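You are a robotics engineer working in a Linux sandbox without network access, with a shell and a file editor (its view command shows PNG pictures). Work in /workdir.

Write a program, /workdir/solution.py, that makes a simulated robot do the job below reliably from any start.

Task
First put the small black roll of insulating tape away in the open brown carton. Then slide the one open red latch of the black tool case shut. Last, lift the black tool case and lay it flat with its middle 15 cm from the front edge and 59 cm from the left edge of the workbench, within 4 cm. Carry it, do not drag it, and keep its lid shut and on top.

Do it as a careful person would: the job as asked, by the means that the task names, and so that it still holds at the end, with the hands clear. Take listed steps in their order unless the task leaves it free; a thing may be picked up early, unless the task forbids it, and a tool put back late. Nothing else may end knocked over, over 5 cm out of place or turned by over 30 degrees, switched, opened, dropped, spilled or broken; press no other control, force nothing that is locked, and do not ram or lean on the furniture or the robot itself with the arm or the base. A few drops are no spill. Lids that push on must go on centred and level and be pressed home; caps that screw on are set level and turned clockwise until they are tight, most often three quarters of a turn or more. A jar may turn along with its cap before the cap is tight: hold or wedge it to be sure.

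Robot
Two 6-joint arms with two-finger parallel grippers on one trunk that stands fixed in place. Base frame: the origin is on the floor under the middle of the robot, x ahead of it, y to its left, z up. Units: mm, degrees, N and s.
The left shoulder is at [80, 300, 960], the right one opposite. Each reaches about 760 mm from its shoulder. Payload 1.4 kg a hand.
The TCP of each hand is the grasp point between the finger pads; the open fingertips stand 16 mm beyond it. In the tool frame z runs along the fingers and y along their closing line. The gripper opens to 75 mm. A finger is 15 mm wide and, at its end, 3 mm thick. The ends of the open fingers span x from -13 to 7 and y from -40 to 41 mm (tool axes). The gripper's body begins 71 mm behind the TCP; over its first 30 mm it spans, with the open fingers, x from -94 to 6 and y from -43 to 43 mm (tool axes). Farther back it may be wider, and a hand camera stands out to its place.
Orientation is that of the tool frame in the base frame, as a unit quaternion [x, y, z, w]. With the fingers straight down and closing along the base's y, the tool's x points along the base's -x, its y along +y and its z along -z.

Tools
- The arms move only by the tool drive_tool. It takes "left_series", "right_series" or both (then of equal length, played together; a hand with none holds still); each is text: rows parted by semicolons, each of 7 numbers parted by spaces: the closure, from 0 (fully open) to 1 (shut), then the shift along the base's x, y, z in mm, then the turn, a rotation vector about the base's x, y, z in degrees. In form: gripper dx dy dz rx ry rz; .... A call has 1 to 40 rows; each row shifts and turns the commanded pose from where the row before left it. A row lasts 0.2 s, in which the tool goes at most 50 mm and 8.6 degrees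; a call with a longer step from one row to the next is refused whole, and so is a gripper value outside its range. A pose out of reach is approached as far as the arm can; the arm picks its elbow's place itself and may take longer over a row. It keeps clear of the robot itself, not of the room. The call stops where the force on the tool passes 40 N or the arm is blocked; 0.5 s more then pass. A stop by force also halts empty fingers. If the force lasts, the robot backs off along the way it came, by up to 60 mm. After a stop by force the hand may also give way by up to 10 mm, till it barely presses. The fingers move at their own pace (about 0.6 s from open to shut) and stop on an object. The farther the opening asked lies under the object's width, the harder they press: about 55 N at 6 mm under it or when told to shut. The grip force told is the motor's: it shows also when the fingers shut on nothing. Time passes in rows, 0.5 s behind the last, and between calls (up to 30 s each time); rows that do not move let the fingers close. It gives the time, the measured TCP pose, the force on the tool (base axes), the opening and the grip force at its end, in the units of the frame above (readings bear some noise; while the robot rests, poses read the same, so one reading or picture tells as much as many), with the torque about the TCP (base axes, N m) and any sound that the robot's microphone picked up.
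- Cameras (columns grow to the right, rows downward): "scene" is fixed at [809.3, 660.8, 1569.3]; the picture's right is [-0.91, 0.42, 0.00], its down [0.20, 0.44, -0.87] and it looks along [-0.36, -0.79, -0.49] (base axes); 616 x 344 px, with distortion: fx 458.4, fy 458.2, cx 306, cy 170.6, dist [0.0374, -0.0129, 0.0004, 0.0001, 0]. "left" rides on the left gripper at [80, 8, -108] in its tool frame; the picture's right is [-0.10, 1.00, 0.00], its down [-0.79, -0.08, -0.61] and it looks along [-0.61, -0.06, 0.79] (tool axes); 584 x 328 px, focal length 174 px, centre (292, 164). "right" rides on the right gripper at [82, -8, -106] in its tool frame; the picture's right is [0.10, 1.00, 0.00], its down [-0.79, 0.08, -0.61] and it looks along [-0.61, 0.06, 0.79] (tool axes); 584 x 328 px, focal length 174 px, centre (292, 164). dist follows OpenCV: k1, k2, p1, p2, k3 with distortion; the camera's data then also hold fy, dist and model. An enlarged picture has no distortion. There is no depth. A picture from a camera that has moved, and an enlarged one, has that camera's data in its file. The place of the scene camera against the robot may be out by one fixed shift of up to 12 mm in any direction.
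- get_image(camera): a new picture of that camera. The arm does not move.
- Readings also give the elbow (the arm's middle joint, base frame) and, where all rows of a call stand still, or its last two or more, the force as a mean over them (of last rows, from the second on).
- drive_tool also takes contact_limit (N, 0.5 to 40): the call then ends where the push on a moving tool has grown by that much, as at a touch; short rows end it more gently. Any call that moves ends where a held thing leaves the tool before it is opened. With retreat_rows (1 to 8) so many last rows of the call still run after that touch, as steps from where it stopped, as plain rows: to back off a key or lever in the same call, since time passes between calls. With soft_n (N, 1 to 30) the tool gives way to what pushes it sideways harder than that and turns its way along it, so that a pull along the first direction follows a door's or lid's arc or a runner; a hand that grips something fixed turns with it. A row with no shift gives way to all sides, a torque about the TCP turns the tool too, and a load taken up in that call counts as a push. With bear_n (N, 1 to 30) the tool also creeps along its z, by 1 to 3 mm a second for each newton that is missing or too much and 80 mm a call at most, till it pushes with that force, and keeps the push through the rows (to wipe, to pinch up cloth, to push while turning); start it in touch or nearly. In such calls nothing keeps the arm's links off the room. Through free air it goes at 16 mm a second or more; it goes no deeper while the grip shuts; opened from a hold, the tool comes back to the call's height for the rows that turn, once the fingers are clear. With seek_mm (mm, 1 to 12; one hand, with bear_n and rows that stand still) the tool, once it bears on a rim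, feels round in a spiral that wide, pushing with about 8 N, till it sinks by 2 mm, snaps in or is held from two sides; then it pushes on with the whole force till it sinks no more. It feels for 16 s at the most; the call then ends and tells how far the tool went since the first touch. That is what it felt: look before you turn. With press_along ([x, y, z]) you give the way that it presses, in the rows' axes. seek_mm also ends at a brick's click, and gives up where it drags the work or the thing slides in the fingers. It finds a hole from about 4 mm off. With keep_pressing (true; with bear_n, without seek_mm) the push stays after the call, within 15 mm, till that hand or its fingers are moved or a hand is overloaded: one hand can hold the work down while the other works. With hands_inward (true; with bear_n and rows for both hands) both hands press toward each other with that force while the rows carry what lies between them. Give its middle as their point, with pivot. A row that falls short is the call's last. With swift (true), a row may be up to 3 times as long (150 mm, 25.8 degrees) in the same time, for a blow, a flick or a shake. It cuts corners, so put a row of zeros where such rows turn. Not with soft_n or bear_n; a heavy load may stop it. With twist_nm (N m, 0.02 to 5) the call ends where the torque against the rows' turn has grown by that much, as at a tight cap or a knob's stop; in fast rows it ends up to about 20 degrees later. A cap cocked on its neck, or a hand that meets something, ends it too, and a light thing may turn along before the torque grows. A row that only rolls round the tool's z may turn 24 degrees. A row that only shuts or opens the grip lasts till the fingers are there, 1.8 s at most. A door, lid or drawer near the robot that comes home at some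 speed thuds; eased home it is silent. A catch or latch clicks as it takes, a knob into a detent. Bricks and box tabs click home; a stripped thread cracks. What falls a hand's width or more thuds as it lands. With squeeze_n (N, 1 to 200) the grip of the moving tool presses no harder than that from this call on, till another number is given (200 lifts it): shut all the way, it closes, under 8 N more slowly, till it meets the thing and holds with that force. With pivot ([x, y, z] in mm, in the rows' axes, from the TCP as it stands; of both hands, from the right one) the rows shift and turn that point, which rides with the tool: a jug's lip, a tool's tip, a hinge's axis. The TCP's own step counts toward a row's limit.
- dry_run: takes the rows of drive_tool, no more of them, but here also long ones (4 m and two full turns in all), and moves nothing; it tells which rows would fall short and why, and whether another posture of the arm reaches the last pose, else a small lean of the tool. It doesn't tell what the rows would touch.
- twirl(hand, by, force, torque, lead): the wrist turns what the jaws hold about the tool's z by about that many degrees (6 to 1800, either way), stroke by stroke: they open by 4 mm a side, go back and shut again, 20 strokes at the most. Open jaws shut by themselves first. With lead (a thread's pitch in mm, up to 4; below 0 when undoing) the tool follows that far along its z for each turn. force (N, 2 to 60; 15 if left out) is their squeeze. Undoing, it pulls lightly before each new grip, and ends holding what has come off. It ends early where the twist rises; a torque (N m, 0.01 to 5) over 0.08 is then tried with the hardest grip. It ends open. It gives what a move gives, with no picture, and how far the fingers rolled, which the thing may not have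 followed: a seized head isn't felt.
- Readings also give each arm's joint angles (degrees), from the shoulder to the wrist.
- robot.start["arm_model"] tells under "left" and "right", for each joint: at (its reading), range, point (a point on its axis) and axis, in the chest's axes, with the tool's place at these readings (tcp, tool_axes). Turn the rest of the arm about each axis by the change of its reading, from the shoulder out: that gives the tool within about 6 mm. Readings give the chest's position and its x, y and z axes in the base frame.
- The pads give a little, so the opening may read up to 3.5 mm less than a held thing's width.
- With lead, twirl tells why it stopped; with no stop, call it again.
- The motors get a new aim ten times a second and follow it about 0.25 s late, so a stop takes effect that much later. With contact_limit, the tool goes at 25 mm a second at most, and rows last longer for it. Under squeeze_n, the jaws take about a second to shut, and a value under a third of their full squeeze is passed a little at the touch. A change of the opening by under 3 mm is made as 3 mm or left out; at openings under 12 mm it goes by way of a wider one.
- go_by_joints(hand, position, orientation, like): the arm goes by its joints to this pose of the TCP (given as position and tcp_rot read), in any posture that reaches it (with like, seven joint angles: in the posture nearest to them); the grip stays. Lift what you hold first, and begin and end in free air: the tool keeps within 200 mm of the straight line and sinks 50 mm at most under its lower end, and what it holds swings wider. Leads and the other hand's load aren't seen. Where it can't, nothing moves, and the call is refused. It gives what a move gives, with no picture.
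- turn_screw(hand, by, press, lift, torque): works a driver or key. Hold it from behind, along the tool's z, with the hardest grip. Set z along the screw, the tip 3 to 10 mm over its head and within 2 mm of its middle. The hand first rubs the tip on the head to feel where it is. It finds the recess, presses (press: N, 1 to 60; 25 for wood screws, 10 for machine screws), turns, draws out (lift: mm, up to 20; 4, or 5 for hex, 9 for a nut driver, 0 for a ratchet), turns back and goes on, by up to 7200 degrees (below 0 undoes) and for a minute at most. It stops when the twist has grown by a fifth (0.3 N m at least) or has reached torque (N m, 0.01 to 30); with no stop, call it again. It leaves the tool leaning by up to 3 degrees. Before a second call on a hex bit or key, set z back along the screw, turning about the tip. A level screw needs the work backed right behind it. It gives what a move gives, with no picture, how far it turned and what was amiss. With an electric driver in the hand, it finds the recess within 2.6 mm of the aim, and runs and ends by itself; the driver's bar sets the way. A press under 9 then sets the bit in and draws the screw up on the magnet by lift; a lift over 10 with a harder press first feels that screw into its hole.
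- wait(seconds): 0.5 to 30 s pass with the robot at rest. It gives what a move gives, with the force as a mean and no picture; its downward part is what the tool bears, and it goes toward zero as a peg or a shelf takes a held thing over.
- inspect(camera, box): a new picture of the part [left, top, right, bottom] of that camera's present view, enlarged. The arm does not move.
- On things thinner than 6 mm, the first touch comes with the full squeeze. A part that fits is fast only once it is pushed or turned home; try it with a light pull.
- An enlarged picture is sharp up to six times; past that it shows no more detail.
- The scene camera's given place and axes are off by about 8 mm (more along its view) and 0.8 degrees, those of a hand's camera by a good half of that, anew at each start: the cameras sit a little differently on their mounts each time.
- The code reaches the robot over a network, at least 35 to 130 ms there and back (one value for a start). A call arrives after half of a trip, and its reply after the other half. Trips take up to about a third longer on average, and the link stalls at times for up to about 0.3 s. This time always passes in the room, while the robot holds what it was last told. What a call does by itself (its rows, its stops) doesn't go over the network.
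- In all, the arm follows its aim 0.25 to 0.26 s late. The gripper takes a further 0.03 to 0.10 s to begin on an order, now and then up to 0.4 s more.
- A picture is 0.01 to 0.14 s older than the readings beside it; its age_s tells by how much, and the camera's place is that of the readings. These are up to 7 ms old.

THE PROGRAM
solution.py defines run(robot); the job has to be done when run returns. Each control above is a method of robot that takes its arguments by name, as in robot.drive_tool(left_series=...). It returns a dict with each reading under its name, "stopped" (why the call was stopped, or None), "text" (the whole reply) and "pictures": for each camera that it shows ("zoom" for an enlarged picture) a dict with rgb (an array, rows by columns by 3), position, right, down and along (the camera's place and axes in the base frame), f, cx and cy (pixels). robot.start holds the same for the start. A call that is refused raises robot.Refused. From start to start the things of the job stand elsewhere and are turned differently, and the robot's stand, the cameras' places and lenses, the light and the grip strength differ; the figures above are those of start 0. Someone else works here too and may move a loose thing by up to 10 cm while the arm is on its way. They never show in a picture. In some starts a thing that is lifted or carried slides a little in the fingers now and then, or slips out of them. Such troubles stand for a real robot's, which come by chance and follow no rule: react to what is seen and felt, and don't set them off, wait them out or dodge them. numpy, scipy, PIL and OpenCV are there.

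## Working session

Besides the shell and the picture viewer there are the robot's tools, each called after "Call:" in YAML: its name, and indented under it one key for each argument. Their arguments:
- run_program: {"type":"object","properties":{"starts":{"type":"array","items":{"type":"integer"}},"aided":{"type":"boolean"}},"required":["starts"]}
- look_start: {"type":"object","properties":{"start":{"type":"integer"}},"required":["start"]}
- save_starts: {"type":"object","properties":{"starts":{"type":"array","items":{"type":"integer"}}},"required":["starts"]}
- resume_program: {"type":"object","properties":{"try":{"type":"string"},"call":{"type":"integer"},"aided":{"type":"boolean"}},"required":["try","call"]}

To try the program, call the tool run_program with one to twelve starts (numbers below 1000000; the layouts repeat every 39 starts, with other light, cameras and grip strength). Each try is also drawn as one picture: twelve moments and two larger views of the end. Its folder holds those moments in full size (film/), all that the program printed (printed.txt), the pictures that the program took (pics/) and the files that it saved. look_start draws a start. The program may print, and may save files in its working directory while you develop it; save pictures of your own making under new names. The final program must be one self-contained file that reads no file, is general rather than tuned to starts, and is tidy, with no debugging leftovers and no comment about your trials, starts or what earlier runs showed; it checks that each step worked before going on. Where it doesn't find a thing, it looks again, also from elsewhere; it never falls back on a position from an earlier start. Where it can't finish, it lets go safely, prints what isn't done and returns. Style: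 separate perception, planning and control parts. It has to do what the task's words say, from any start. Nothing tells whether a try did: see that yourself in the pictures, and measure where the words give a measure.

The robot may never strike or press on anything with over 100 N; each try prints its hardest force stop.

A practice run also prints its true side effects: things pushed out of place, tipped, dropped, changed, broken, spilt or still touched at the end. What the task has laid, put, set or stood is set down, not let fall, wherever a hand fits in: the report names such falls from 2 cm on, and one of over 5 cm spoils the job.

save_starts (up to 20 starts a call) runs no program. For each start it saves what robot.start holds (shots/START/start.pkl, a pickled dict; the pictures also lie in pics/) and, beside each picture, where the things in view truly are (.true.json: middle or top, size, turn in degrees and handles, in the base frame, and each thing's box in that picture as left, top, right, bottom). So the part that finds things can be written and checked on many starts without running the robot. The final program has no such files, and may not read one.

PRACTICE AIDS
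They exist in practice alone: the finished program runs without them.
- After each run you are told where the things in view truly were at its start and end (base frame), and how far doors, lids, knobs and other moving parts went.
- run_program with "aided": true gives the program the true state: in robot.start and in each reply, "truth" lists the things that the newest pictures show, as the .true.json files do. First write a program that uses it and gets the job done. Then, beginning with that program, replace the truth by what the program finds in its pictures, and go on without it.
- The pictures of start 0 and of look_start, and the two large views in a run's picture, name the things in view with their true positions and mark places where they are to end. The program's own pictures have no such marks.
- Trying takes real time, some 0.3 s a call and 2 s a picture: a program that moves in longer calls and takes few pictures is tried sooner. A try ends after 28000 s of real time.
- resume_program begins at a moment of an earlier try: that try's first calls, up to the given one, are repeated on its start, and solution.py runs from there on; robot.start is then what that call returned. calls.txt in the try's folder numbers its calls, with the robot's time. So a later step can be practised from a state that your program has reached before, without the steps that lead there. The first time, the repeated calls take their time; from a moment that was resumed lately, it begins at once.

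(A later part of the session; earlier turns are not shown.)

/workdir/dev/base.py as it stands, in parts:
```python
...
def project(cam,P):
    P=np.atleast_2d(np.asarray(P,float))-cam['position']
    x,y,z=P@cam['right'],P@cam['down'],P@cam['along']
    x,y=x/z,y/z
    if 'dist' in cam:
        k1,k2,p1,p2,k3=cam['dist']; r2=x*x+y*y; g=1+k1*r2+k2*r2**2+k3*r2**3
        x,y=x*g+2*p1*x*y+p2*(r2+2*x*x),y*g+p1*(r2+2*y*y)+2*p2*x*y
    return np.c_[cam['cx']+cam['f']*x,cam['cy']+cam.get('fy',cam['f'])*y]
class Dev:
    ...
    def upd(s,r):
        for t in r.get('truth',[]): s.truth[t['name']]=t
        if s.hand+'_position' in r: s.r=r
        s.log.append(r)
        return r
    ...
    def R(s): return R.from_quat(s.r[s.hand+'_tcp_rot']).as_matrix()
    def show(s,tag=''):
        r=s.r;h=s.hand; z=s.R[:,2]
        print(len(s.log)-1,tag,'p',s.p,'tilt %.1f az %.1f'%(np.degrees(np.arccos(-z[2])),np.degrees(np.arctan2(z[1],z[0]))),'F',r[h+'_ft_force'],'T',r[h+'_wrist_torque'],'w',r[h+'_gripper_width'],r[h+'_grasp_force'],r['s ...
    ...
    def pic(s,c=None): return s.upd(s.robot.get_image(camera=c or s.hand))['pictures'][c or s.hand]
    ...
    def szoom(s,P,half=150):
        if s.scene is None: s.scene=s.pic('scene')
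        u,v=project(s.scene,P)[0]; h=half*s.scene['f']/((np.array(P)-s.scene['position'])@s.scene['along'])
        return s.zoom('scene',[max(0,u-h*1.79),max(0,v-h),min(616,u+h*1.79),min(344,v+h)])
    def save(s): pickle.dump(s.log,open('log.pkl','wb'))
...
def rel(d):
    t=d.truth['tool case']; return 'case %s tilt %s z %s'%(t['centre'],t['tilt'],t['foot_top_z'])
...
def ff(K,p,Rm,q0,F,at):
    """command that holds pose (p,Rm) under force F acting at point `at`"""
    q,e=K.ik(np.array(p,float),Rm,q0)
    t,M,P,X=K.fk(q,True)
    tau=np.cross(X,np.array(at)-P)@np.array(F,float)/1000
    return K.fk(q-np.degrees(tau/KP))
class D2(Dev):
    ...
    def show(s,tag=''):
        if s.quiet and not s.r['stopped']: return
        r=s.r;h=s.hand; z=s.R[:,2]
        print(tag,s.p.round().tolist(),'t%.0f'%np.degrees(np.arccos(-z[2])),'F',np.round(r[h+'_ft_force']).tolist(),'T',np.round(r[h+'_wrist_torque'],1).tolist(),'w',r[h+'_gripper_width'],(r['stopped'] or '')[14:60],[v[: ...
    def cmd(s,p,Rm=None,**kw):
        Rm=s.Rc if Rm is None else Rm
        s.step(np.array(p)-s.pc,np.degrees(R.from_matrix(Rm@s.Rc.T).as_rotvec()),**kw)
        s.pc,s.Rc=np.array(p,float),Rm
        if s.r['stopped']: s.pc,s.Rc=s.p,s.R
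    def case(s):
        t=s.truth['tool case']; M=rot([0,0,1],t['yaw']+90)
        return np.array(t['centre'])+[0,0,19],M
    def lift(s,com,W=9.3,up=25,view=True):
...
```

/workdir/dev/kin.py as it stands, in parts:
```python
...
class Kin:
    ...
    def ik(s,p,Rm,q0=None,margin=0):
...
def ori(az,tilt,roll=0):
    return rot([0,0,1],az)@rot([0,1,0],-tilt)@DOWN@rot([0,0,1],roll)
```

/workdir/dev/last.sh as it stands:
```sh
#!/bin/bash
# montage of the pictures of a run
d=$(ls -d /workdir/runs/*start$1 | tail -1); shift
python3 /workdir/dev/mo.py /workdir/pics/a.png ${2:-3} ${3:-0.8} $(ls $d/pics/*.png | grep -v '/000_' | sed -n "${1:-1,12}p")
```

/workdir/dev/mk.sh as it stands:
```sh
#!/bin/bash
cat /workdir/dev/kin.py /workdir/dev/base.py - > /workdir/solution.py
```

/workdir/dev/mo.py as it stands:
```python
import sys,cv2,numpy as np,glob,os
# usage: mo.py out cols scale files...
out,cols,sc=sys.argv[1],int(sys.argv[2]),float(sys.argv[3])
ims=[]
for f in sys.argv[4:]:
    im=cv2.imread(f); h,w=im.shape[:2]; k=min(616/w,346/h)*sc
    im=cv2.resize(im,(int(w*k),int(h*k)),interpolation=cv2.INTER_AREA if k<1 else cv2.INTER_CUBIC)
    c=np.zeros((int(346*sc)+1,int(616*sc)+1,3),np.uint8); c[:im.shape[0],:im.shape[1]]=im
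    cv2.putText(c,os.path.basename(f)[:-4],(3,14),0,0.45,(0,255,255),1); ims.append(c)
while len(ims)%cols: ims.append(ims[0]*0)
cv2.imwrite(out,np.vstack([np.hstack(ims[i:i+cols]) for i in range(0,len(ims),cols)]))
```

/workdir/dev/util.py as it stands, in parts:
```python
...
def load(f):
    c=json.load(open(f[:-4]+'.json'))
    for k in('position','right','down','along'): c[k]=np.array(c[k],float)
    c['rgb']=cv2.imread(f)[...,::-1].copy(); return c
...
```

View /workdir/start0/pics/000_scene.png

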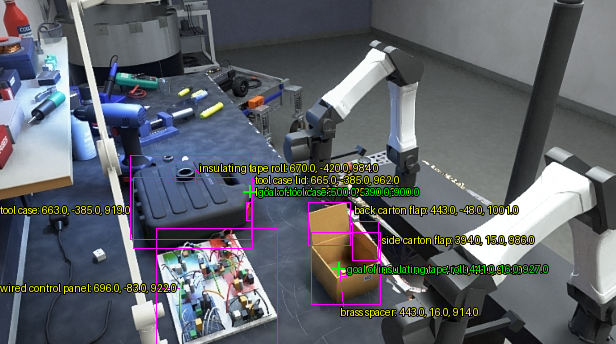

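```bash
cd /workdir; ls runs/006_start39/pics runs/007_start39/pics runs/004_start23/pics| head -150; python3 -c "
import json
t=json.load(open('shots/0/pics/000_scene.true.json'))
for x in (t if isinstance(t,list) else t.values()): print(x)
"
```

```text
runs/004_start23/pics:
000_left.json
000_left.png
000_right.json
000_right.png
000_scene.json
000_scene.png
001_zoom.json
001_zoom.png
002_zoom.json
002_zoom.png
003_zoom.json
003_zoom.png
008_right.json
008_right.png
009_zoom.json
009_zoom.png

runs/006_start39/pics:
000_left.json
000_left.png
000_right.json
000_right.png
000_scene.json
000_scene.png
001_zoom.json
001_zoom.png
002_zoom.json
002_zoom.png
003_zoom.json
003_zoom.png
004_zoom.json
004_zoom.png
005_zoom.json
005_zoom.png
006_zoom.json
006_zoom.png
010_right.json
010_right.png
011_zoom.json
011_zoom.png
015_zoom.json
015_zoom.png
018_right.json
018_right.png
019_zoom.json
019_zoom.png

runs/007_start39/pics:
000_left.json
000_left.png
000_right.json
000_right.png
000_scene.json
000_scene.png
028_zoom.json
028_zoom.png
029_right.json
029_right.png
032_zoom.json
032_zoom.png
033_right.json
033_right.png
035_zoom.json
035_zoom.png
037_zoom.json
037_zoom.png
039_zoom.json
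039_zoom.png
042_zoom.json
042_zoom.png
044_zoom.json
044_zoom.png
045_right.json
045_right.png
048_zoom.json
048_zoom.png
0.0
[{'name': 'insulating tape roll', 'centre': [670.0, -420.0, 984.0], 'size': [48.0, 48.0, 16.0], 'yaw': -90.0, 'tilt': 0, 'foot_top_z': [976.0, 992.0], 'box': [175, 167, 195, 181]}, {'name': 'small carton', 'centre': [441.0, 16.0, 934.0], 'size': [100.0, 110.0, 68.0], 'yaw': -178.0, 'tilt': 0, 'foot_top_z': [900.0, 968.0], 'box': [311, 232, 380, 304]}, {'name': 'left case latch', 'centre': [561.0, -258.0, 938.0], 'handles': [[558.0, -256.0, 938.0]], 'moves': 'slides', 'axis': [0.5, 0.86, 0.0], 'now': 26.0, 'shut_open': [0.0, 26.0], 'box': [246, 202, 251, 220]}, {'name': 'tool case', 'centre': [663.0, -385.0, 919.0], 'size': [300.0, 279.0, 38.0], 'yaw': -90.0, 'tilt': 0, 'foot_top_z': [900.0, 938.0], 'handles': [[534.0, -385.0, 938.0]], 'box': [133, 177, 252, 248]}, {'name': 'workbench top', 'top': [680.0, -660.0, 900.0], 'size': [1680.0, 640.0], 'yaw': -90.0}, {'name': 'cable scrap', 'centre': [622.0, 471.0, 904.0], 'size': [62.0, 18.0, 10.0], 'yaw': -50.0, 'tilt': 0, 'foot_top_z': [899.0, 909.0]}, {'name': 'brass spacer', 'centre': [443.0, 16.0, 914.0], 'size': [14.0, 14.0, 20.0], 'yaw': -158.0, 'tilt': 0, 'foot_top_z': [904.0, 924.0], 'box': [340, 269, 346, 276]}, {'name': 'side carton flap', 'centre': [394.0, 15.0, 986.0], 'moves': 'turns', 'axis': [-0.03, 1.0, 0.0], 'pivot': [392.0, 14.0, 967.0], 'now': 0.0, 'shut_open': [-130.0, 80.0], 'box': [352, 221, 378, 260]}, {'name': 'back carton flap', 'centre': [443.0, -48.0, 1001.0], 'moves': 'turns', 'axis': [-1.0, -0.03, 0.0], 'pivot': [443.0, -38.0, 967.0], 'now': -0.0, 'shut_open': [-100.0, 104.0], 'box': [308, 202, 350, 245]}, {'name': 'right case latch', 'centre': [548.0, -489.0, 938.0], 'handles':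 [[545.0, -491.0, 938.0]], 'moves': 'slides', 'axis': [0.5, -0.86, 0.0], 'now': 0.0, 'shut_open': [0.0, 26.0]}, {'name': 'cable scrap', 'centre': [683.0, 490.0, 904.0], 'size': [62.0, 18.0, 10.0], 'yaw': -90.0, 'tilt': 0, 'foot_top_z': [899.0, 909.0]}, {'name': 'tool case lid', 'centre': [665.0, -385.0, 962.0], 'handles': [[534.0, -385.0, 944.0]], 'moves': 'turns', 'axis': [0.0, 1.0, 0.0], 'pivot': [798.0, -385.0, 938.0], 'now': -0.0, 'shut_open': [0.0, 175.0], 'box': [130, 155, 251, 239]}, {'name': 'wired control panel', 'centre': [696.0, -83.0, 922.0], 'size': [280.0, 180.0, 44.0], 'yaw': -90.0, 'tilt': 0, 'foot_top_z': [900.0, 944.0], 'box': [156, 228, 277, 346]}, {'name': 'flux pen', 'centre': [641.0, -601.0, 910.0], 'size': [21.0, 24.0, 77.0], 'yaw': 138.0, 'tilt': 90, 'foot_top_z': [900.0, 921.0]}]
```

```bash
cd /workdir; python3 dev/mo.py pics/a.png 2 1.0 runs/006_start39/pics/00[1-2]_zoom.png runs/006_start39/pics/015_zoom.png runs/006_start39/pics/019_zoom.png runs/007_start39/pics/032_zoom.png runs/007_start39/pics/044_zoom.png
```

```text
(no output)
```

View /workdir/pics/a.png

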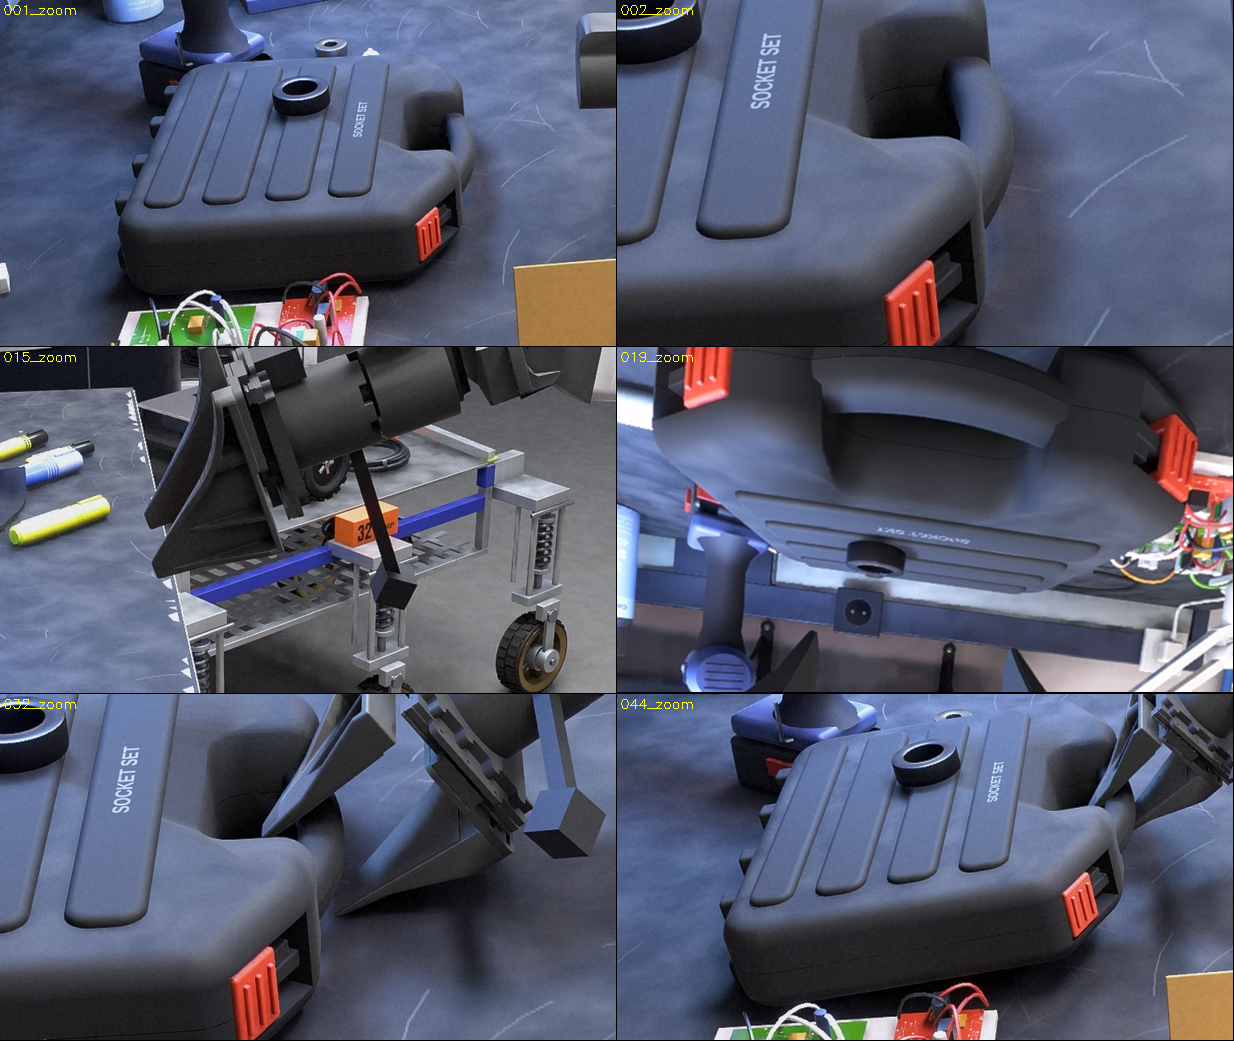

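```bash
cd /workdir/dev; ./mk.sh <<'E'
def run(robot):
    d=D2(robot); d.quiet=True
    c,M=d.case()
    d.cmd([305,-300,1020])
    Rg=M@ori(0,25,115)
    p=c+M@[-127,53,-7]
    print(d.K.ik(p,Rg))
    d.cmd([400,-330,1040],ori(0,25,60),g=0.3)
    d.cmd(p-90*Rg[:,2],Rg)
    d.quiet=False
    d.cmd(d.pc+(p-90*Rg[:,2]-d.p),tag='pre')
    d.pic()
    d.cmd(d.pc+60*Rg[:,2],speed=20,tag='mid')
    d.szoom(p,70); d.pic()
    d.cmd(d.pc+(p-d.p),speed=10,tag='in')
    d.szoom(p,70); d.pic(); print(p,rel(d))
    d.cmd(d.pc,g=1,n=4,tag='shut')
    d.szoom(p,70); d.pic(); print(rel(d))
    d.lift(c+M@[6,0,0])
    d.pic()
    d.save()
E
```

```text
(no output)
```

Call:
run_program:
  starts: [39]
  aided: true

```text
start 39: the program ran to its end; ended at 22 s after 23 calls; force stops 0; side effects: case is still touched; case lid is still touched; picture: runs/013_start39/film.png
truly, at the start (base frame, mm): insulating tape roll middle [670.0, -420.0, 984.0], turned -90.0 degrees; small carton middle [441.0, 16.0, 934.0], turned -178.0 degrees; left case latch middle [561.0, -258.0, 938.0], slid to 26.0 (shut 0.0, open 26.0); tool case middle [663.0, -385.0, 919.0], turned -90.0 degrees; workbench top top [680.0, -660.0, 900.0], turned -90.0 degrees; cable scrap middle [622.0, 471.0, 904.0], turned -50.0 degrees; side carton flap middle [394.0, 15.0, 986.0], turned to 0.0 degrees (shut -130.0, open 80.0); back carton flap middle [443.0, -48.0, 1001.0], turned to -0.0 degrees (shut -100.0, open 104.0); right case latch middle [548.0, -489.0, 938.0], slid to 0.0 (shut 0.0, open 26.0); cable scrap middle [683.0, 490.0, 904.0], turned -90.0 degrees; tool case lid middle [665.0, -385.0, 962.0], turned to -0.0 degrees (shut 0.0, open 175.0); wired control panel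 middle [696.0, -83.0, 922.0], turned -90.0 degrees; flux pen middle [641.0, -601.0, 910.0], turned 138.0 degrees
truly, at the end (base frame, mm): insulating tape roll middle [634.0, -410.0, 984.0], turned -94.0 degrees; small carton middle [441.0, 16.0, 934.0], turned -178.0 degrees; left case latch middle [551.0, -243.0, 938.0], slid to 26.0 (shut 0.0, open 26.0); tool case middle [644.0, -376.0, 919.0], turned -94.0 degrees; tool case lid middle [646.0, -377.0, 962.0], turned to -0.0 degrees (shut 0.0, open 175.0); cable scrap middle [622.0, 471.0, 904.0], turned -50.0 degrees; back carton flap middle [443.0, -48.0, 1001.0], turned to -0.0 degrees (shut -100.0, open 104.0); wired control panel middle [696.0, -83.0, 922.0], turned -90.0 degrees; side carton flap middle [394.0, 15.0, 986.0], turned to 0.0 degrees (shut -130.0, open 80.0); flux pen cap middle [636.0, -633.0, 910.0], turned 99.0 degrees; cable scrap middle [683.0, 490.0, 904.0], turned -90.0 degrees; left battery release tab middle [804.0, -561.0, 927.0], slid to -0.0 (shut 0.0, open 3.0); drill battery middle [788.0, -597.0, 922.0], turned -122.0 degrees; terminal block middle [900.0, -279.0, 907.0], turned -72.0 degrees; cordless drill middle [800.0, -597.0, 1040.0], turned -122.0 degrees; ball bearing middle [680.0, -686.0, 905.0], turned -90.0 degrees
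truly, parts that move: left case latch slides from 0 (shut) to 26 (open) mm: 26 at the start, 26 to 26 on the way, 26 at the end; side carton flap turns from -130 (shut) to 80 (open) degrees: 0 at the start, 0 to 0 on the way, 0 at the end; back carton flap turns from -100 (shut) to 104 (open) degrees: -0 at the start, -0 to -0 on the way, -0 at the end; right case latch slides from 0 (shut) to 26 (open) mm: 0 at the start, 0 to 0 on the way, 0 at the end; tool case lid turns from 0 (shut) to 175 (open) degrees: -0 at the start, -0 to -0 on the way, -0 at the end; lamp lower arm turns from -3 (shut) to 45 (open) degrees: -0 at the start, -0 to -0 on the way, -0 at the end; drill trigger slides from 0 (shut) to 8 (open) mm: -0 at the start, -0 to -0 on the way, -0 at the end; left battery release tab slides from 0 (shut) to 3 (open) mm: -0 at the start, -0 to -0 on the way, -0 at the end
(array([-10.47285655,  22.31326834,  95.97168085,  37.08383662,
        85.59577045, 105.48628824]), np.float64(0.00019408371260170546))
pre [498.0, -331.0, 1012.0] t25 F [-6.0, 1.0, -2.0] T [0.1, 0.0, 0.1] w 53.0  
mid [527.0, -332.0, 965.0] t26 F [-1.0, 0.0, 2.0] T [0.0, 0.0, 0.1] w 53.0  
in [537.0, -333.0, 932.0] t26 F [-1.0, -0.0, 4.0] T [0.1, 0.1, 0.0] w 53.0  
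[ 536. -332.  931.] case [663.0, -385.0, 919.0] tilt 0 z [900.0, 938.0]
shut [537.0, -324.0, 932.0] t26 F [2.0, -1.0, 3.0] T [-0.1, 1.0, 0.9] w 24.7  
case [656.0, -378.0, 926.0] tilt 7 z [891.0, 962.0]
lift [538.0, -323.0, 934.0] t27 F [-5.0, 1.0, -8.0] T [0.2, 0.8, 0.2] w 24.7  
     case [656.0, -378.0, 926.0] tilt 7 z [891.0, 962.0]
lift [538.0, -323.0, 952.0] t26 F [-3.0, 0.0, -13.0] T [0.4, 1.0, 0.1] w 25.0  
     case [654.0, -379.0, 923.0] tilt 2 z [899.0, 948.0]
lift [525.0, -323.0, 946.0] t22 F [2.0, -2.0, 0.0] T [-0.1, 0.8, 0.0] w 23.0  2 (right hand): the arm was blocked; the comm 
     case [644.0, -376.0, 919.0] tilt 0 z [900.0, 938.0]
wait [525.0, -323.0, 946.0] t22 F [1.0, -1.0, -0.0] T [-0.0, 0.7, 0.0] w 23.0  
     case [644.0, -376.0, 919.0] tilt 0 z [900.0, 938.0]
```

```bash
cd /workdir; dev/last.sh 39 1,12 3 0.8
```

```text
(no output)
```

View /workdir/pics/a.png

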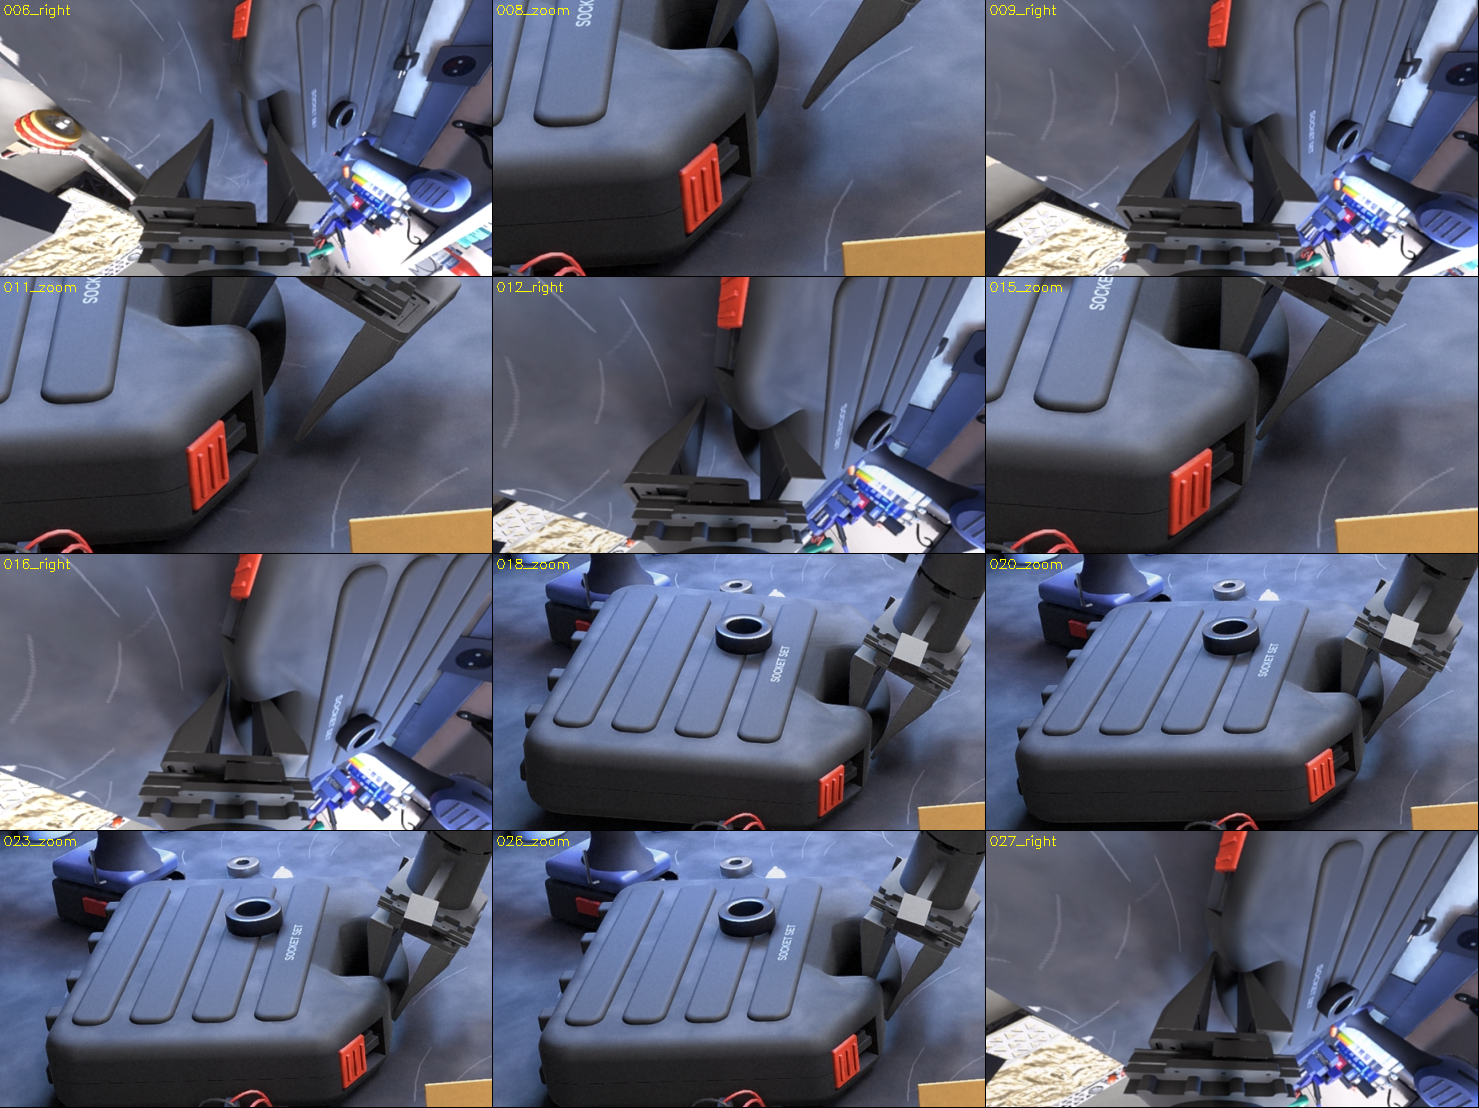

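```bash
cd /workdir/dev; cat > t5.py <<'E'
import sys
from util import *
np.set_printoptions(suppress=True,precision=1,linewidth=200)
L=pickle.load(open(sys.argv[1]+'/log.pkl','rb'))
for i,r in enumerate(L):
    if 'right_position' in r: 
        Rm=R.from_quat(r['right_tcp_rot']).as_matrix()
        print(i,r['right_position'],np.array(r['right_joint angles'])[[0,1,3,4,5,6]],r['right_ft_force'],r['right_wrist_torque'],r['right_gripper_width'],r['right_grasp_force'])
    else:
        T={t['name']:t for t in r.get('truth',[])}
        if 'tool case' in T: print(i,'   ',[(T[k].get('centre'),T[k].get('handles'),T[k].get('yaw'),T[k].get('tilt')) for k in ('tool case',) if k in T],[T[k]['centre'] for k in ('left case latch','right case latch') if k in T], T.get('tool case lid',{}).get('pivot'))
print([r['text'] for r in L if r.get('stopped')])
E
python3 t5.py ../runs/013_start39
```

```text
0 [305.3, -298.5, 884.3] [  0.3   7.9 118.4  53.7  89.8  -0.3] [-0.7, -0.2, -0.7] [0.02, -0.01, 0.0] 74.9 0.1
1 [304.6, -298.5, 1014.7] [ 0.2  4.4 92.2 83.8 89.8 -0.3] [-1.7, 1.1, -2.7] [0.01, -0.07, -0.03] 74.9 0.0
2 [400.7, -328.7, 1038.1] [-13.1   0.2  93.9  62.   84.1  47.5] [-0.6, -0.1, -0.5] [-0.01, -0.03, 0.08] 53.0 0.0
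3 [494.2, -333.0, 1011.8] [-11.9  11.6  91.2  53.   84.8 103.9] [-6.1, 1.1, -2.7] [0.02, 0.04, 0.03] 53.0 0.0
4 [498.0, -331.3, 1012.2] [-11.6  12.4  90.3  53.   84.8 104.1] [-5.6, 0.8, -2.2] [0.09, 0.05, 0.1] 53.0 0.1
5     [([663.0, -385.0, 919.0], [[534.0, -385.0, 938.0]], -90.0, 0)] [[561.0, -258.0, 938.0]] [798.0, -385.0, 938.0]
6 [527.4, -331.6, 965.1] [-10.8  18.8  93.2  42.9  85.1 104.7] [-0.6, 0.2, 2.4] [0.05, 0.05, 0.07] 53.0 0.1
7     [([663.0, -385.0, 919.0], [[534.0, -385.0, 938.0]], -90.0, 0)] [[561.0, -258.0, 938.0]] [798.0, -385.0, 938.0]
8     [([663.0, -385.0, 919.0], [[534.0, -385.0, 938.0]], -90.0, 0)] [[561.0, -258.0, 938.0]] [798.0, -385.0, 938.0]
9 [537.3, -333.0, 931.8] [-10.7  22.1  96.4  36.1  85.2 104.8] [-1.1, -0.4, 4.2] [0.06, 0.13, 0.03] 53.0 0.1
10     [([663.0, -385.0, 919.0], [[534.0, -385.0, 938.0]], -90.0, 0)] [[561.0, -258.0, 938.0]] [798.0, -385.0, 938.0]
11     [([663.0, -385.0, 919.0], [[534.0, -385.0, 938.0]], -90.0, 0)] [[561.0, -258.0, 938.0]] [798.0, -385.0, 938.0]
12 [537.4, -324.2, 932.3] [ -9.9  22.2  96.2  35.8  84.6 101.3] [2.5, -1.4, 3.4] [-0.1, 1.02, 0.93] 24.7 54.3
13     [([656.0, -378.0, 926.0], [[526.0, -368.0, 930.0]], -94.0, 7)] [[563.0, -244.0, 933.0]] [787.0, -388.0, 962.0]
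14     [([656.0, -378.0, 926.0], [[526.0, -368.0, 930.0]], -94.0, 7)] [[563.0, -244.0, 933.0]] [787.0, -388.0, 962.0]
15 [538.0, -323.0, 934.2] [ -9.9  22.1  96.   35.6  84.3 100.5] [-4.6, 1.4, -7.8] [0.18, 0.83, 0.22] 24.7 53.6
16     [([656.0, -378.0, 926.0], [[526.0, -368.0, 930.0]], -94.0, 7)] [[563.0, -244.0, 933.0]] [787.0, -388.0, 961.0]
17 [538.0, -322.8, 951.5] [ -9.8  21.8  92.1  40.5  84.6 100.2] [-3.3, 0.1, -12.7] [0.36, 0.97, 0.12] 25.0 54.7
18     [([654.0, -379.0, 923.0], [[525.0, -367.0, 942.0]], -95.0, 2)] [[564.0, -244.0, 947.0]] [788.0, -392.0, 942.0]
19 [525.2, -323.2, 946.1] [-9.7 21.8 91.7 44.5 85.6 99.9] [2.0, -1.9, 0.5] [-0.08, 0.75, 0.04] 23.0 45.2
20     [([644.0, -376.0, 919.0], [[516.0, -368.0, 938.0]], -94.0, 0)] [[551.0, -243.0, 938.0]] [779.0, -385.0, 939.0]
21 [525.2, -322.7, 946.1] [ -9.7  21.8  91.8  44.4  85.6 100. ] [0.7, -1.1, -0.4] [-0.05, 0.68, 0.05] 23.0 54.9
22     [([644.0, -376.0, 919.0], [[516.0, -368.0, 938.0]], -94.0, 0)] [[551.0, -243.0, 938.0]] [779.0, -385.0, 938.0]
23     [([644.0, -376.0, 919.0], [[516.0, -368.0, 938.0]], -94.0, 0)] [[551.0, -243.0, 938.0]] [779.0, -385.0, 938.0]
["clock: 16.2\nleft_position: [394.2, 301.1, 888.6]\nleft_tcp_rot: [0.003, 1.0, 0.004, -0.005]\nleft_ft_force: [0.1, -0.5, -0.4]\nleft_wrist_torque: [-0.01, 0.01, -0.01]\nleft_gripper_width: 74.9\nleft_grasp_force: 0.0\nleft_joint angles: [0.1, 26.5, 0.0, 92.9, 61.3, 90.4, -0.3]\nleft_elbow: [198.1, 300.3, 1196.1]\nright_position: [525.2, -323.2, 946.1]\nright_tcp_rot: [0.798, 0.571, 0.161, 0.108]\nright_ft_force: [2.0, -1.9, 0.5]\nright_wrist_torque: [-0.08, 0.75, 0.04]\nright_gripper_width: 23.0\nright_grasp_force: 45.2\nright_joint angles: [-9.7, 21.8, 0.0, 91.7, 44.5, 85.6, 99.9]\nright_elbow: [176.0, -320.0, 1204.9]\nright joints allow a turn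 about the tool's z of: [10.0, -220.0]\nchest position: [0.1, 0.0, 960.1]\nchest axes: [[1.0, 0.0, 0.0], [0.0, 1.0, 0.0], [0.0, 0.0, 1.0]]\nstops so far: 1\nstopped in row 2 (right hand): the arm was blocked; the commanded pose is now the measured one"]
```

```bash
cd /workdir; cut -c1-150 runs/013_start39/calls.txt | head -30; grep -h blocked runs/0*/printed.txt | head -20
```

```text
1 1.4 s drive_tool
2 3.7 s drive_tool
3 5.7 s drive_tool
4 6.4 s drive_tool
5 6.5 s get_image
6 7.6 s drive_tool
7 7.7 s inspect
8 7.7 s get_image
9 9.1 s drive_tool
10 9.1 s inspect
11 9.1 s get_image
12 10.7 s drive_tool
13 10.7 s inspect
14 10.8 s get_image
15 12.6 s drive_tool
16 12.6 s inspect
17 14.8 s drive_tool
18 14.8 s inspect
19 16.2 s drive_tool
20 16.3 s inspect
21 21.8 s wait
22 21.9 s inspect
23 21.9 s get_image
12  p [ 514.2 -378.7  934.2] tilt 56.4 az -0.0 F [-0.4, 0.4, -0.9] T [-0.08, -0.23, -0.05] w 25.9 54.7 q [-21.2, 12.1, 0.0, 128.1, -14.8, 72.4, 78.9] stopped in row 4 (right hand): the arm was blocked; the commanded pose is now the measured one []
10  p [ 528.3 -387.9 1139.3] tilt 38.8 az 1.3 F [-5.7, 1.8, -7.9] T [0.08, -0.04, 0.18] w 25.0 55.0 stopped in row 3 (right hand): the arm was blocked; the commanded pose is now the measured one []
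lift [570.0, -387.0, 949.0] t59 F [1.0, -0.0, -2.0] T [0.2, -0.2, 0.1] w 23.8  8 (right hand): the arm was blocked; the comm 
lift [525.0, -323.0, 946.0] t22 F [2.0, -2.0, 0.0] T [-0.1, 0.8, 0.0] w 23.0  2 (right hand): the arm was blocked; the comm 
```

```bash
cd /workdir/dev; cat >> base.py <<'E'
def rows(d,poses,speed=25,turn=5,**kw):
    out=[]
    for p,Rm in poses:
        dp=np.array(p)-d.pc; rv=np.degrees(R.from_matrix(Rm@d.Rc.T).as_rotvec())
        n=int(max(1,np.ceil(np.linalg.norm(dp)/speed),np.ceil(np.linalg.norm(rv)/turn)))
        out+=[' '.join('%.3f'%v for v in [d.g,*(dp/n),*(rv/n)])]*n
        d.pc,d.Rc=np.array(p,float),Rm
    tag=kw.pop('tag','')
    d.upd(d.robot.drive_tool(right_series=';'.join(out),**kw)); d.show(tag+' n%d lag%.0f'%(len(out),np.linalg.norm(d.pc-d.p)))
    if d.r['stopped']: d.pc,d.Rc=d.p,d.R
def rel(d):
    t=d.truth['tool case']; return 'case %s h %s yaw %s tilt %s hinge z %s'%(t['centre'],t['handles'][0],t['yaw'],t['tilt'],d.truth['tool case lid']['pivot'][2])
E
./mk.sh <<'E'
def run(robot):
    d=D2(robot); d.g=1
    d.pic('scene'); d.scene=d.log[-1]['pictures']['scene']
    p0,R0,q=d.p,d.R,d.q
    arm=np.array([125,-55,0.]); W=[0,0,-9.3]
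    def L(dp,f=1): return ff(d.K,p0+dp,R0,q,np.array(W)*f,p0+dp+arm)
    def look(): d.szoom(d.p+[100,-50,0],150); print('    ',rel(d))
    rows(d,[L([0,0,0]),L([0,0,50])],tag='lift'); look()
    rows(d,[L([-k*16,0,50]) for k in range(1,6)],tag='carry'); look()
    rows(d,[L([-k*16,0,50]) for k in range(6,11)],tag='carry'); look(); d.pic()
    d.upd(robot.wait(seconds=10)); d.show('wait'); look()
    rows(d,[L([-160,0,20])],tag='lower'); look()
    rows(d,[L([-160,0,0])],tag='lower'); look()
    rows(d,[L([-160,0,0],0)],tag='unwind'); look()
    d.cmd(d.pc,g=0.35,n=3,tag='open'); look()
    d.cmd(d.pc-70*d.R[:,2],tag='out'); look()
    d.save()
E
```

```text
(no output)
```

Call:
resume_program:
  try: "runs/013_start39"
  call: 12
  aided: true

```text
start 39: the program ran to its end; ended at 33 s after 20 calls; force stops 0; side effects: none; picture: runs/014_start39/film.png
truly, at the start (base frame, mm): insulating tape roll middle [670.0, -420.0, 984.0], turned -90.0 degrees; small carton middle [441.0, 16.0, 934.0], turned -178.0 degrees; left case latch middle [561.0, -258.0, 938.0], slid to 26.0 (shut 0.0, open 26.0); tool case middle [663.0, -385.0, 919.0], turned -90.0 degrees; workbench top top [680.0, -660.0, 900.0], turned -90.0 degrees; cable scrap middle [622.0, 471.0, 904.0], turned -50.0 degrees; side carton flap middle [394.0, 15.0, 986.0], turned to 0.0 degrees (shut -130.0, open 80.0); back carton flap middle [443.0, -48.0, 1001.0], turned to -0.0 degrees (shut -100.0, open 104.0); right case latch middle [548.0, -489.0, 938.0], slid to 0.0 (shut 0.0, open 26.0); cable scrap middle [683.0, 490.0, 904.0], turned -90.0 degrees; tool case lid middle [665.0, -385.0, 962.0], turned to -0.0 degrees (shut 0.0, open 175.0); wired control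 panel middle [696.0, -83.0, 922.0], turned -90.0 degrees; flux pen middle [641.0, -601.0, 910.0], turned 138.0 degrees
truly, at the end (base frame, mm): insulating tape roll middle [486.0, -443.0, 984.0], turned -99.0 degrees; small carton middle [441.0, 16.0, 934.0], turned -178.0 degrees; left case latch middle [416.0, -249.0, 938.0], slid to 26.0 (shut 0.0, open 26.0); tool case middle [497.0, -389.0, 919.0], turned -99.0 degrees; workbench top top [680.0, -660.0, 900.0], turned -90.0 degrees; tool case lid middle [498.0, -390.0, 962.0], turned to -0.0 degrees (shut 0.0, open 175.0); cable scrap middle [622.0, 471.0, 904.0], turned -50.0 degrees; back carton flap middle [443.0, -48.0, 1001.0], turned to -0.0 degrees (shut -100.0, open 104.0); side carton flap middle [394.0, 15.0, 986.0], turned to 0.0 degrees (shut -130.0, open 80.0); cable scrap middle [683.0, 490.0, 904.0], turned -90.0 degrees; flux pen middle [641.0, -601.0, 910.0], turned 138.0 degrees; flux pen cap middle [636.0, -633.0, 910.0], turned 99.0 degrees; wired control panel middle [696.0, -83.0, 922.0], turned -90.0 degrees
truly, parts that move: left case latch slides from 0 (shut) to 26 (open) mm: 26 at the start, 26 to 26 on the way, 26 at the end; side carton flap turns from -130 (shut) to 80 (open) degrees: 0 at the start, 0 to 0 on the way, 0 at the end; back carton flap turns from -100 (shut) to 104 (open) degrees: -0 at the start, -0 to -0 on the way, -0 at the end; right case latch slides from 0 (shut) to 26 (open) mm: 0 at the start, 0 to 0 on the way, 0 at the end; tool case lid turns from 0 (shut) to 175 (open) degrees: -0 at the start, -0 to -0 on the way, -0 at the end; left battery release tab slides from 0 (shut) to 3 (open) mm: -0 at the start, -0 to -0 on the way, -0 at the end
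lift n7 lag104 [535.0, -326.0, 970.0] t25 F [0.0, 1.0, -14.0] T [0.5, 0.9, 0.3] w 24.7  
     case [649.0, -383.0, 935.0] h [521.0, -369.0, 955.0] yaw -97.0 tilt 7 hinge z 952.0
carry n5 lag87 [459.0, -328.0, 978.0] t26 F [9.0, -1.0, -6.0] T [0.5, 1.0, 0.2] w 24.2  
     case [573.0, -386.0, 940.0] h [445.0, -371.0, 962.0] yaw -98.0 tilt 9 hinge z 955.0
carry n5 lag78 [379.0, -328.0, 979.0] t26 F [8.0, -1.0, -6.0] T [0.4, 0.9, 0.1] w 24.5  
     case [492.0, -388.0, 940.0] h [365.0, -372.0, 963.0] yaw -99.0 tilt 9 hinge z 955.0
wait [379.0, -328.0, 979.0] t26 F [5.0, -1.0, -6.0] T [0.4, 1.0, 0.1] w 24.5  
     case [492.0, -388.0, 940.0] h [364.0, -372.0, 963.0] yaw -98.0 tilt 9 hinge z 955.0
lower n2 lag70 [382.0, -328.0, 959.0] t28 F [4.0, 0.0, -1.0] T [0.1, 0.8, -0.0] w 24.0  
     case [496.0, -389.0, 927.0] h [368.0, -371.0, 946.0] yaw -98.0 tilt 4 hinge z 946.0
lower n1 lag63 [384.0, -326.0, 947.0] t29 F [-1.0, 2.0, 0.0] T [0.1, 0.6, 0.0] w 23.8  
     case [498.0, -389.0, 919.0] h [370.0, -369.0, 938.0] yaw -99.0 tilt 0 hinge z 938.0
unwind n4 lag13 [383.0, -327.0, 944.0] t29 F [-6.0, 4.0, 7.0] T [-0.3, 0.2, 0.1] w 23.8  
     case [498.0, -389.0, 919.0] h [370.0, -369.0, 938.0] yaw -99.0 tilt 0 hinge z 938.0
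open [378.0, -330.0, 930.0] t26 F [-1.0, 1.0, 2.0] T [-0.0, 0.1, 0.1] w 48.7  
     case [498.0, -389.0, 919.0] h [371.0, -369.0, 938.0] yaw -99.0 tilt 0 hinge z 938.0
out [344.0, -332.0, 984.0] t24 F [-0.0, 1.0, -3.0] T [-0.0, -0.1, -0.1] w 48.7  
     case [497.0, -389.0, 919.0] h [369.0, -370.0, 938.0] yaw -99.0 tilt 0 hinge z 938.0
```

```bash
cd /workdir/dev; cat > t6.py <<'E'
import sys
from util import *
ims=[]
for s in map(int,sys.argv[1:]):
    c=load(f'/workdir/shots/{s}/pics/000_scene.png'); T={t['name']:t for t in json.load(open(f'/workdir/shots/{s}/pics/000_scene.true.json'))}
    im=cv2.resize(c['rgb'][...,::-1],None,fx=1.2,fy=1.2,interpolation=cv2.INTER_CUBIC)
    b=T['workbench top']['top'] if 'workbench top' in T else [T['tool case']['centre'][0]+17,T['tool case']['centre'][1]-275]
    P=[(b[0]-320,y,900) for y in np.arange(b[1]+840,b[1]-200,-100)]+[(x,b[1]+840,900) for x in np.arange(b[0]-320,b[0]+321,80)]
    for u,v in project(c,P): cv2.circle(im,(int(u*1.2),int(v*1.2)),2,(0,255,0),-1)
    cv2.putText(im,str(s),(5,20),0,0.7,(0,255,255),2); ims.append(im)
cv2.imwrite('/workdir/pics/a.png',np.vstack([np.hstack(ims[i:i+2]) for i in range(0,len(ims),2)]))
E
python3 t6.py 0 1 2 3 4 5
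```

```text
Traceback (most recent call last):
  File "/workdir/dev/t6.py", line 5, in <module>
    c=load(f'/workdir/shots/{s}/pics/000_scene.png'); T={t['name']:t for t in json.load(open(f'/workdir/shots/{s}/pics/000_scene.true.json'))}
                                                         ~^^^^^^^^
TypeError: string indices must be integers, not 'str'
```

View /workdir/pics/a.png

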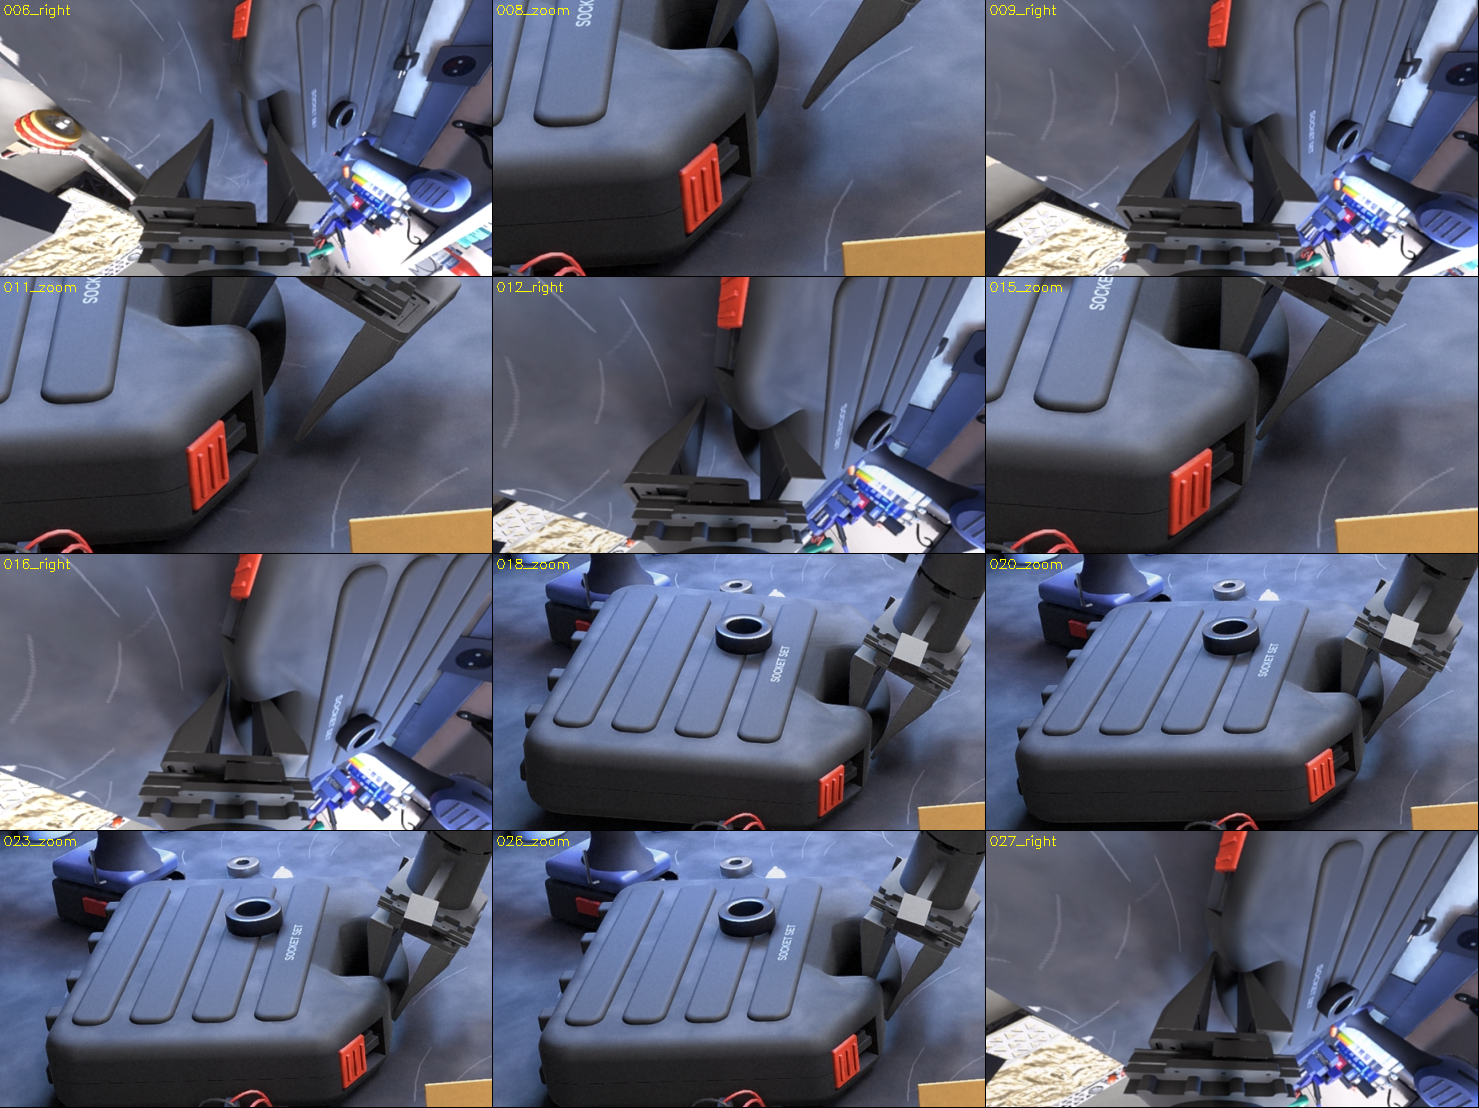

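```bash
cd /workdir/dev; python3 -c "
import json;t=json.load(open('/workdir/shots/0/pics/000_scene.true.json'));print([(k,type(v)) for k,v in t.items()])"
cat >> util.py <<'E'
def truth(s):
    T={}
    for c in ('left','right','scene'):
        j=json.load(open(f'/workdir/shots/{s}/pics/000_{c}.true.json'))
        for v in j.values():
            if isinstance(v,list): T.update({t['name']:t for t in v if isinstance(t,dict)})
    return T
E
sed -i "s/T={t\['name'\]:t for t in json.load(open(f'\/workdir\/shots\/{s}\/pics\/000_scene.true.json'))}/T=truth(s)/" t6.py; python3 t6.py 0 1 2 3 4 5
```

```text
[('time_s', <class 'float'>), ('things', <class 'list'>)]
```

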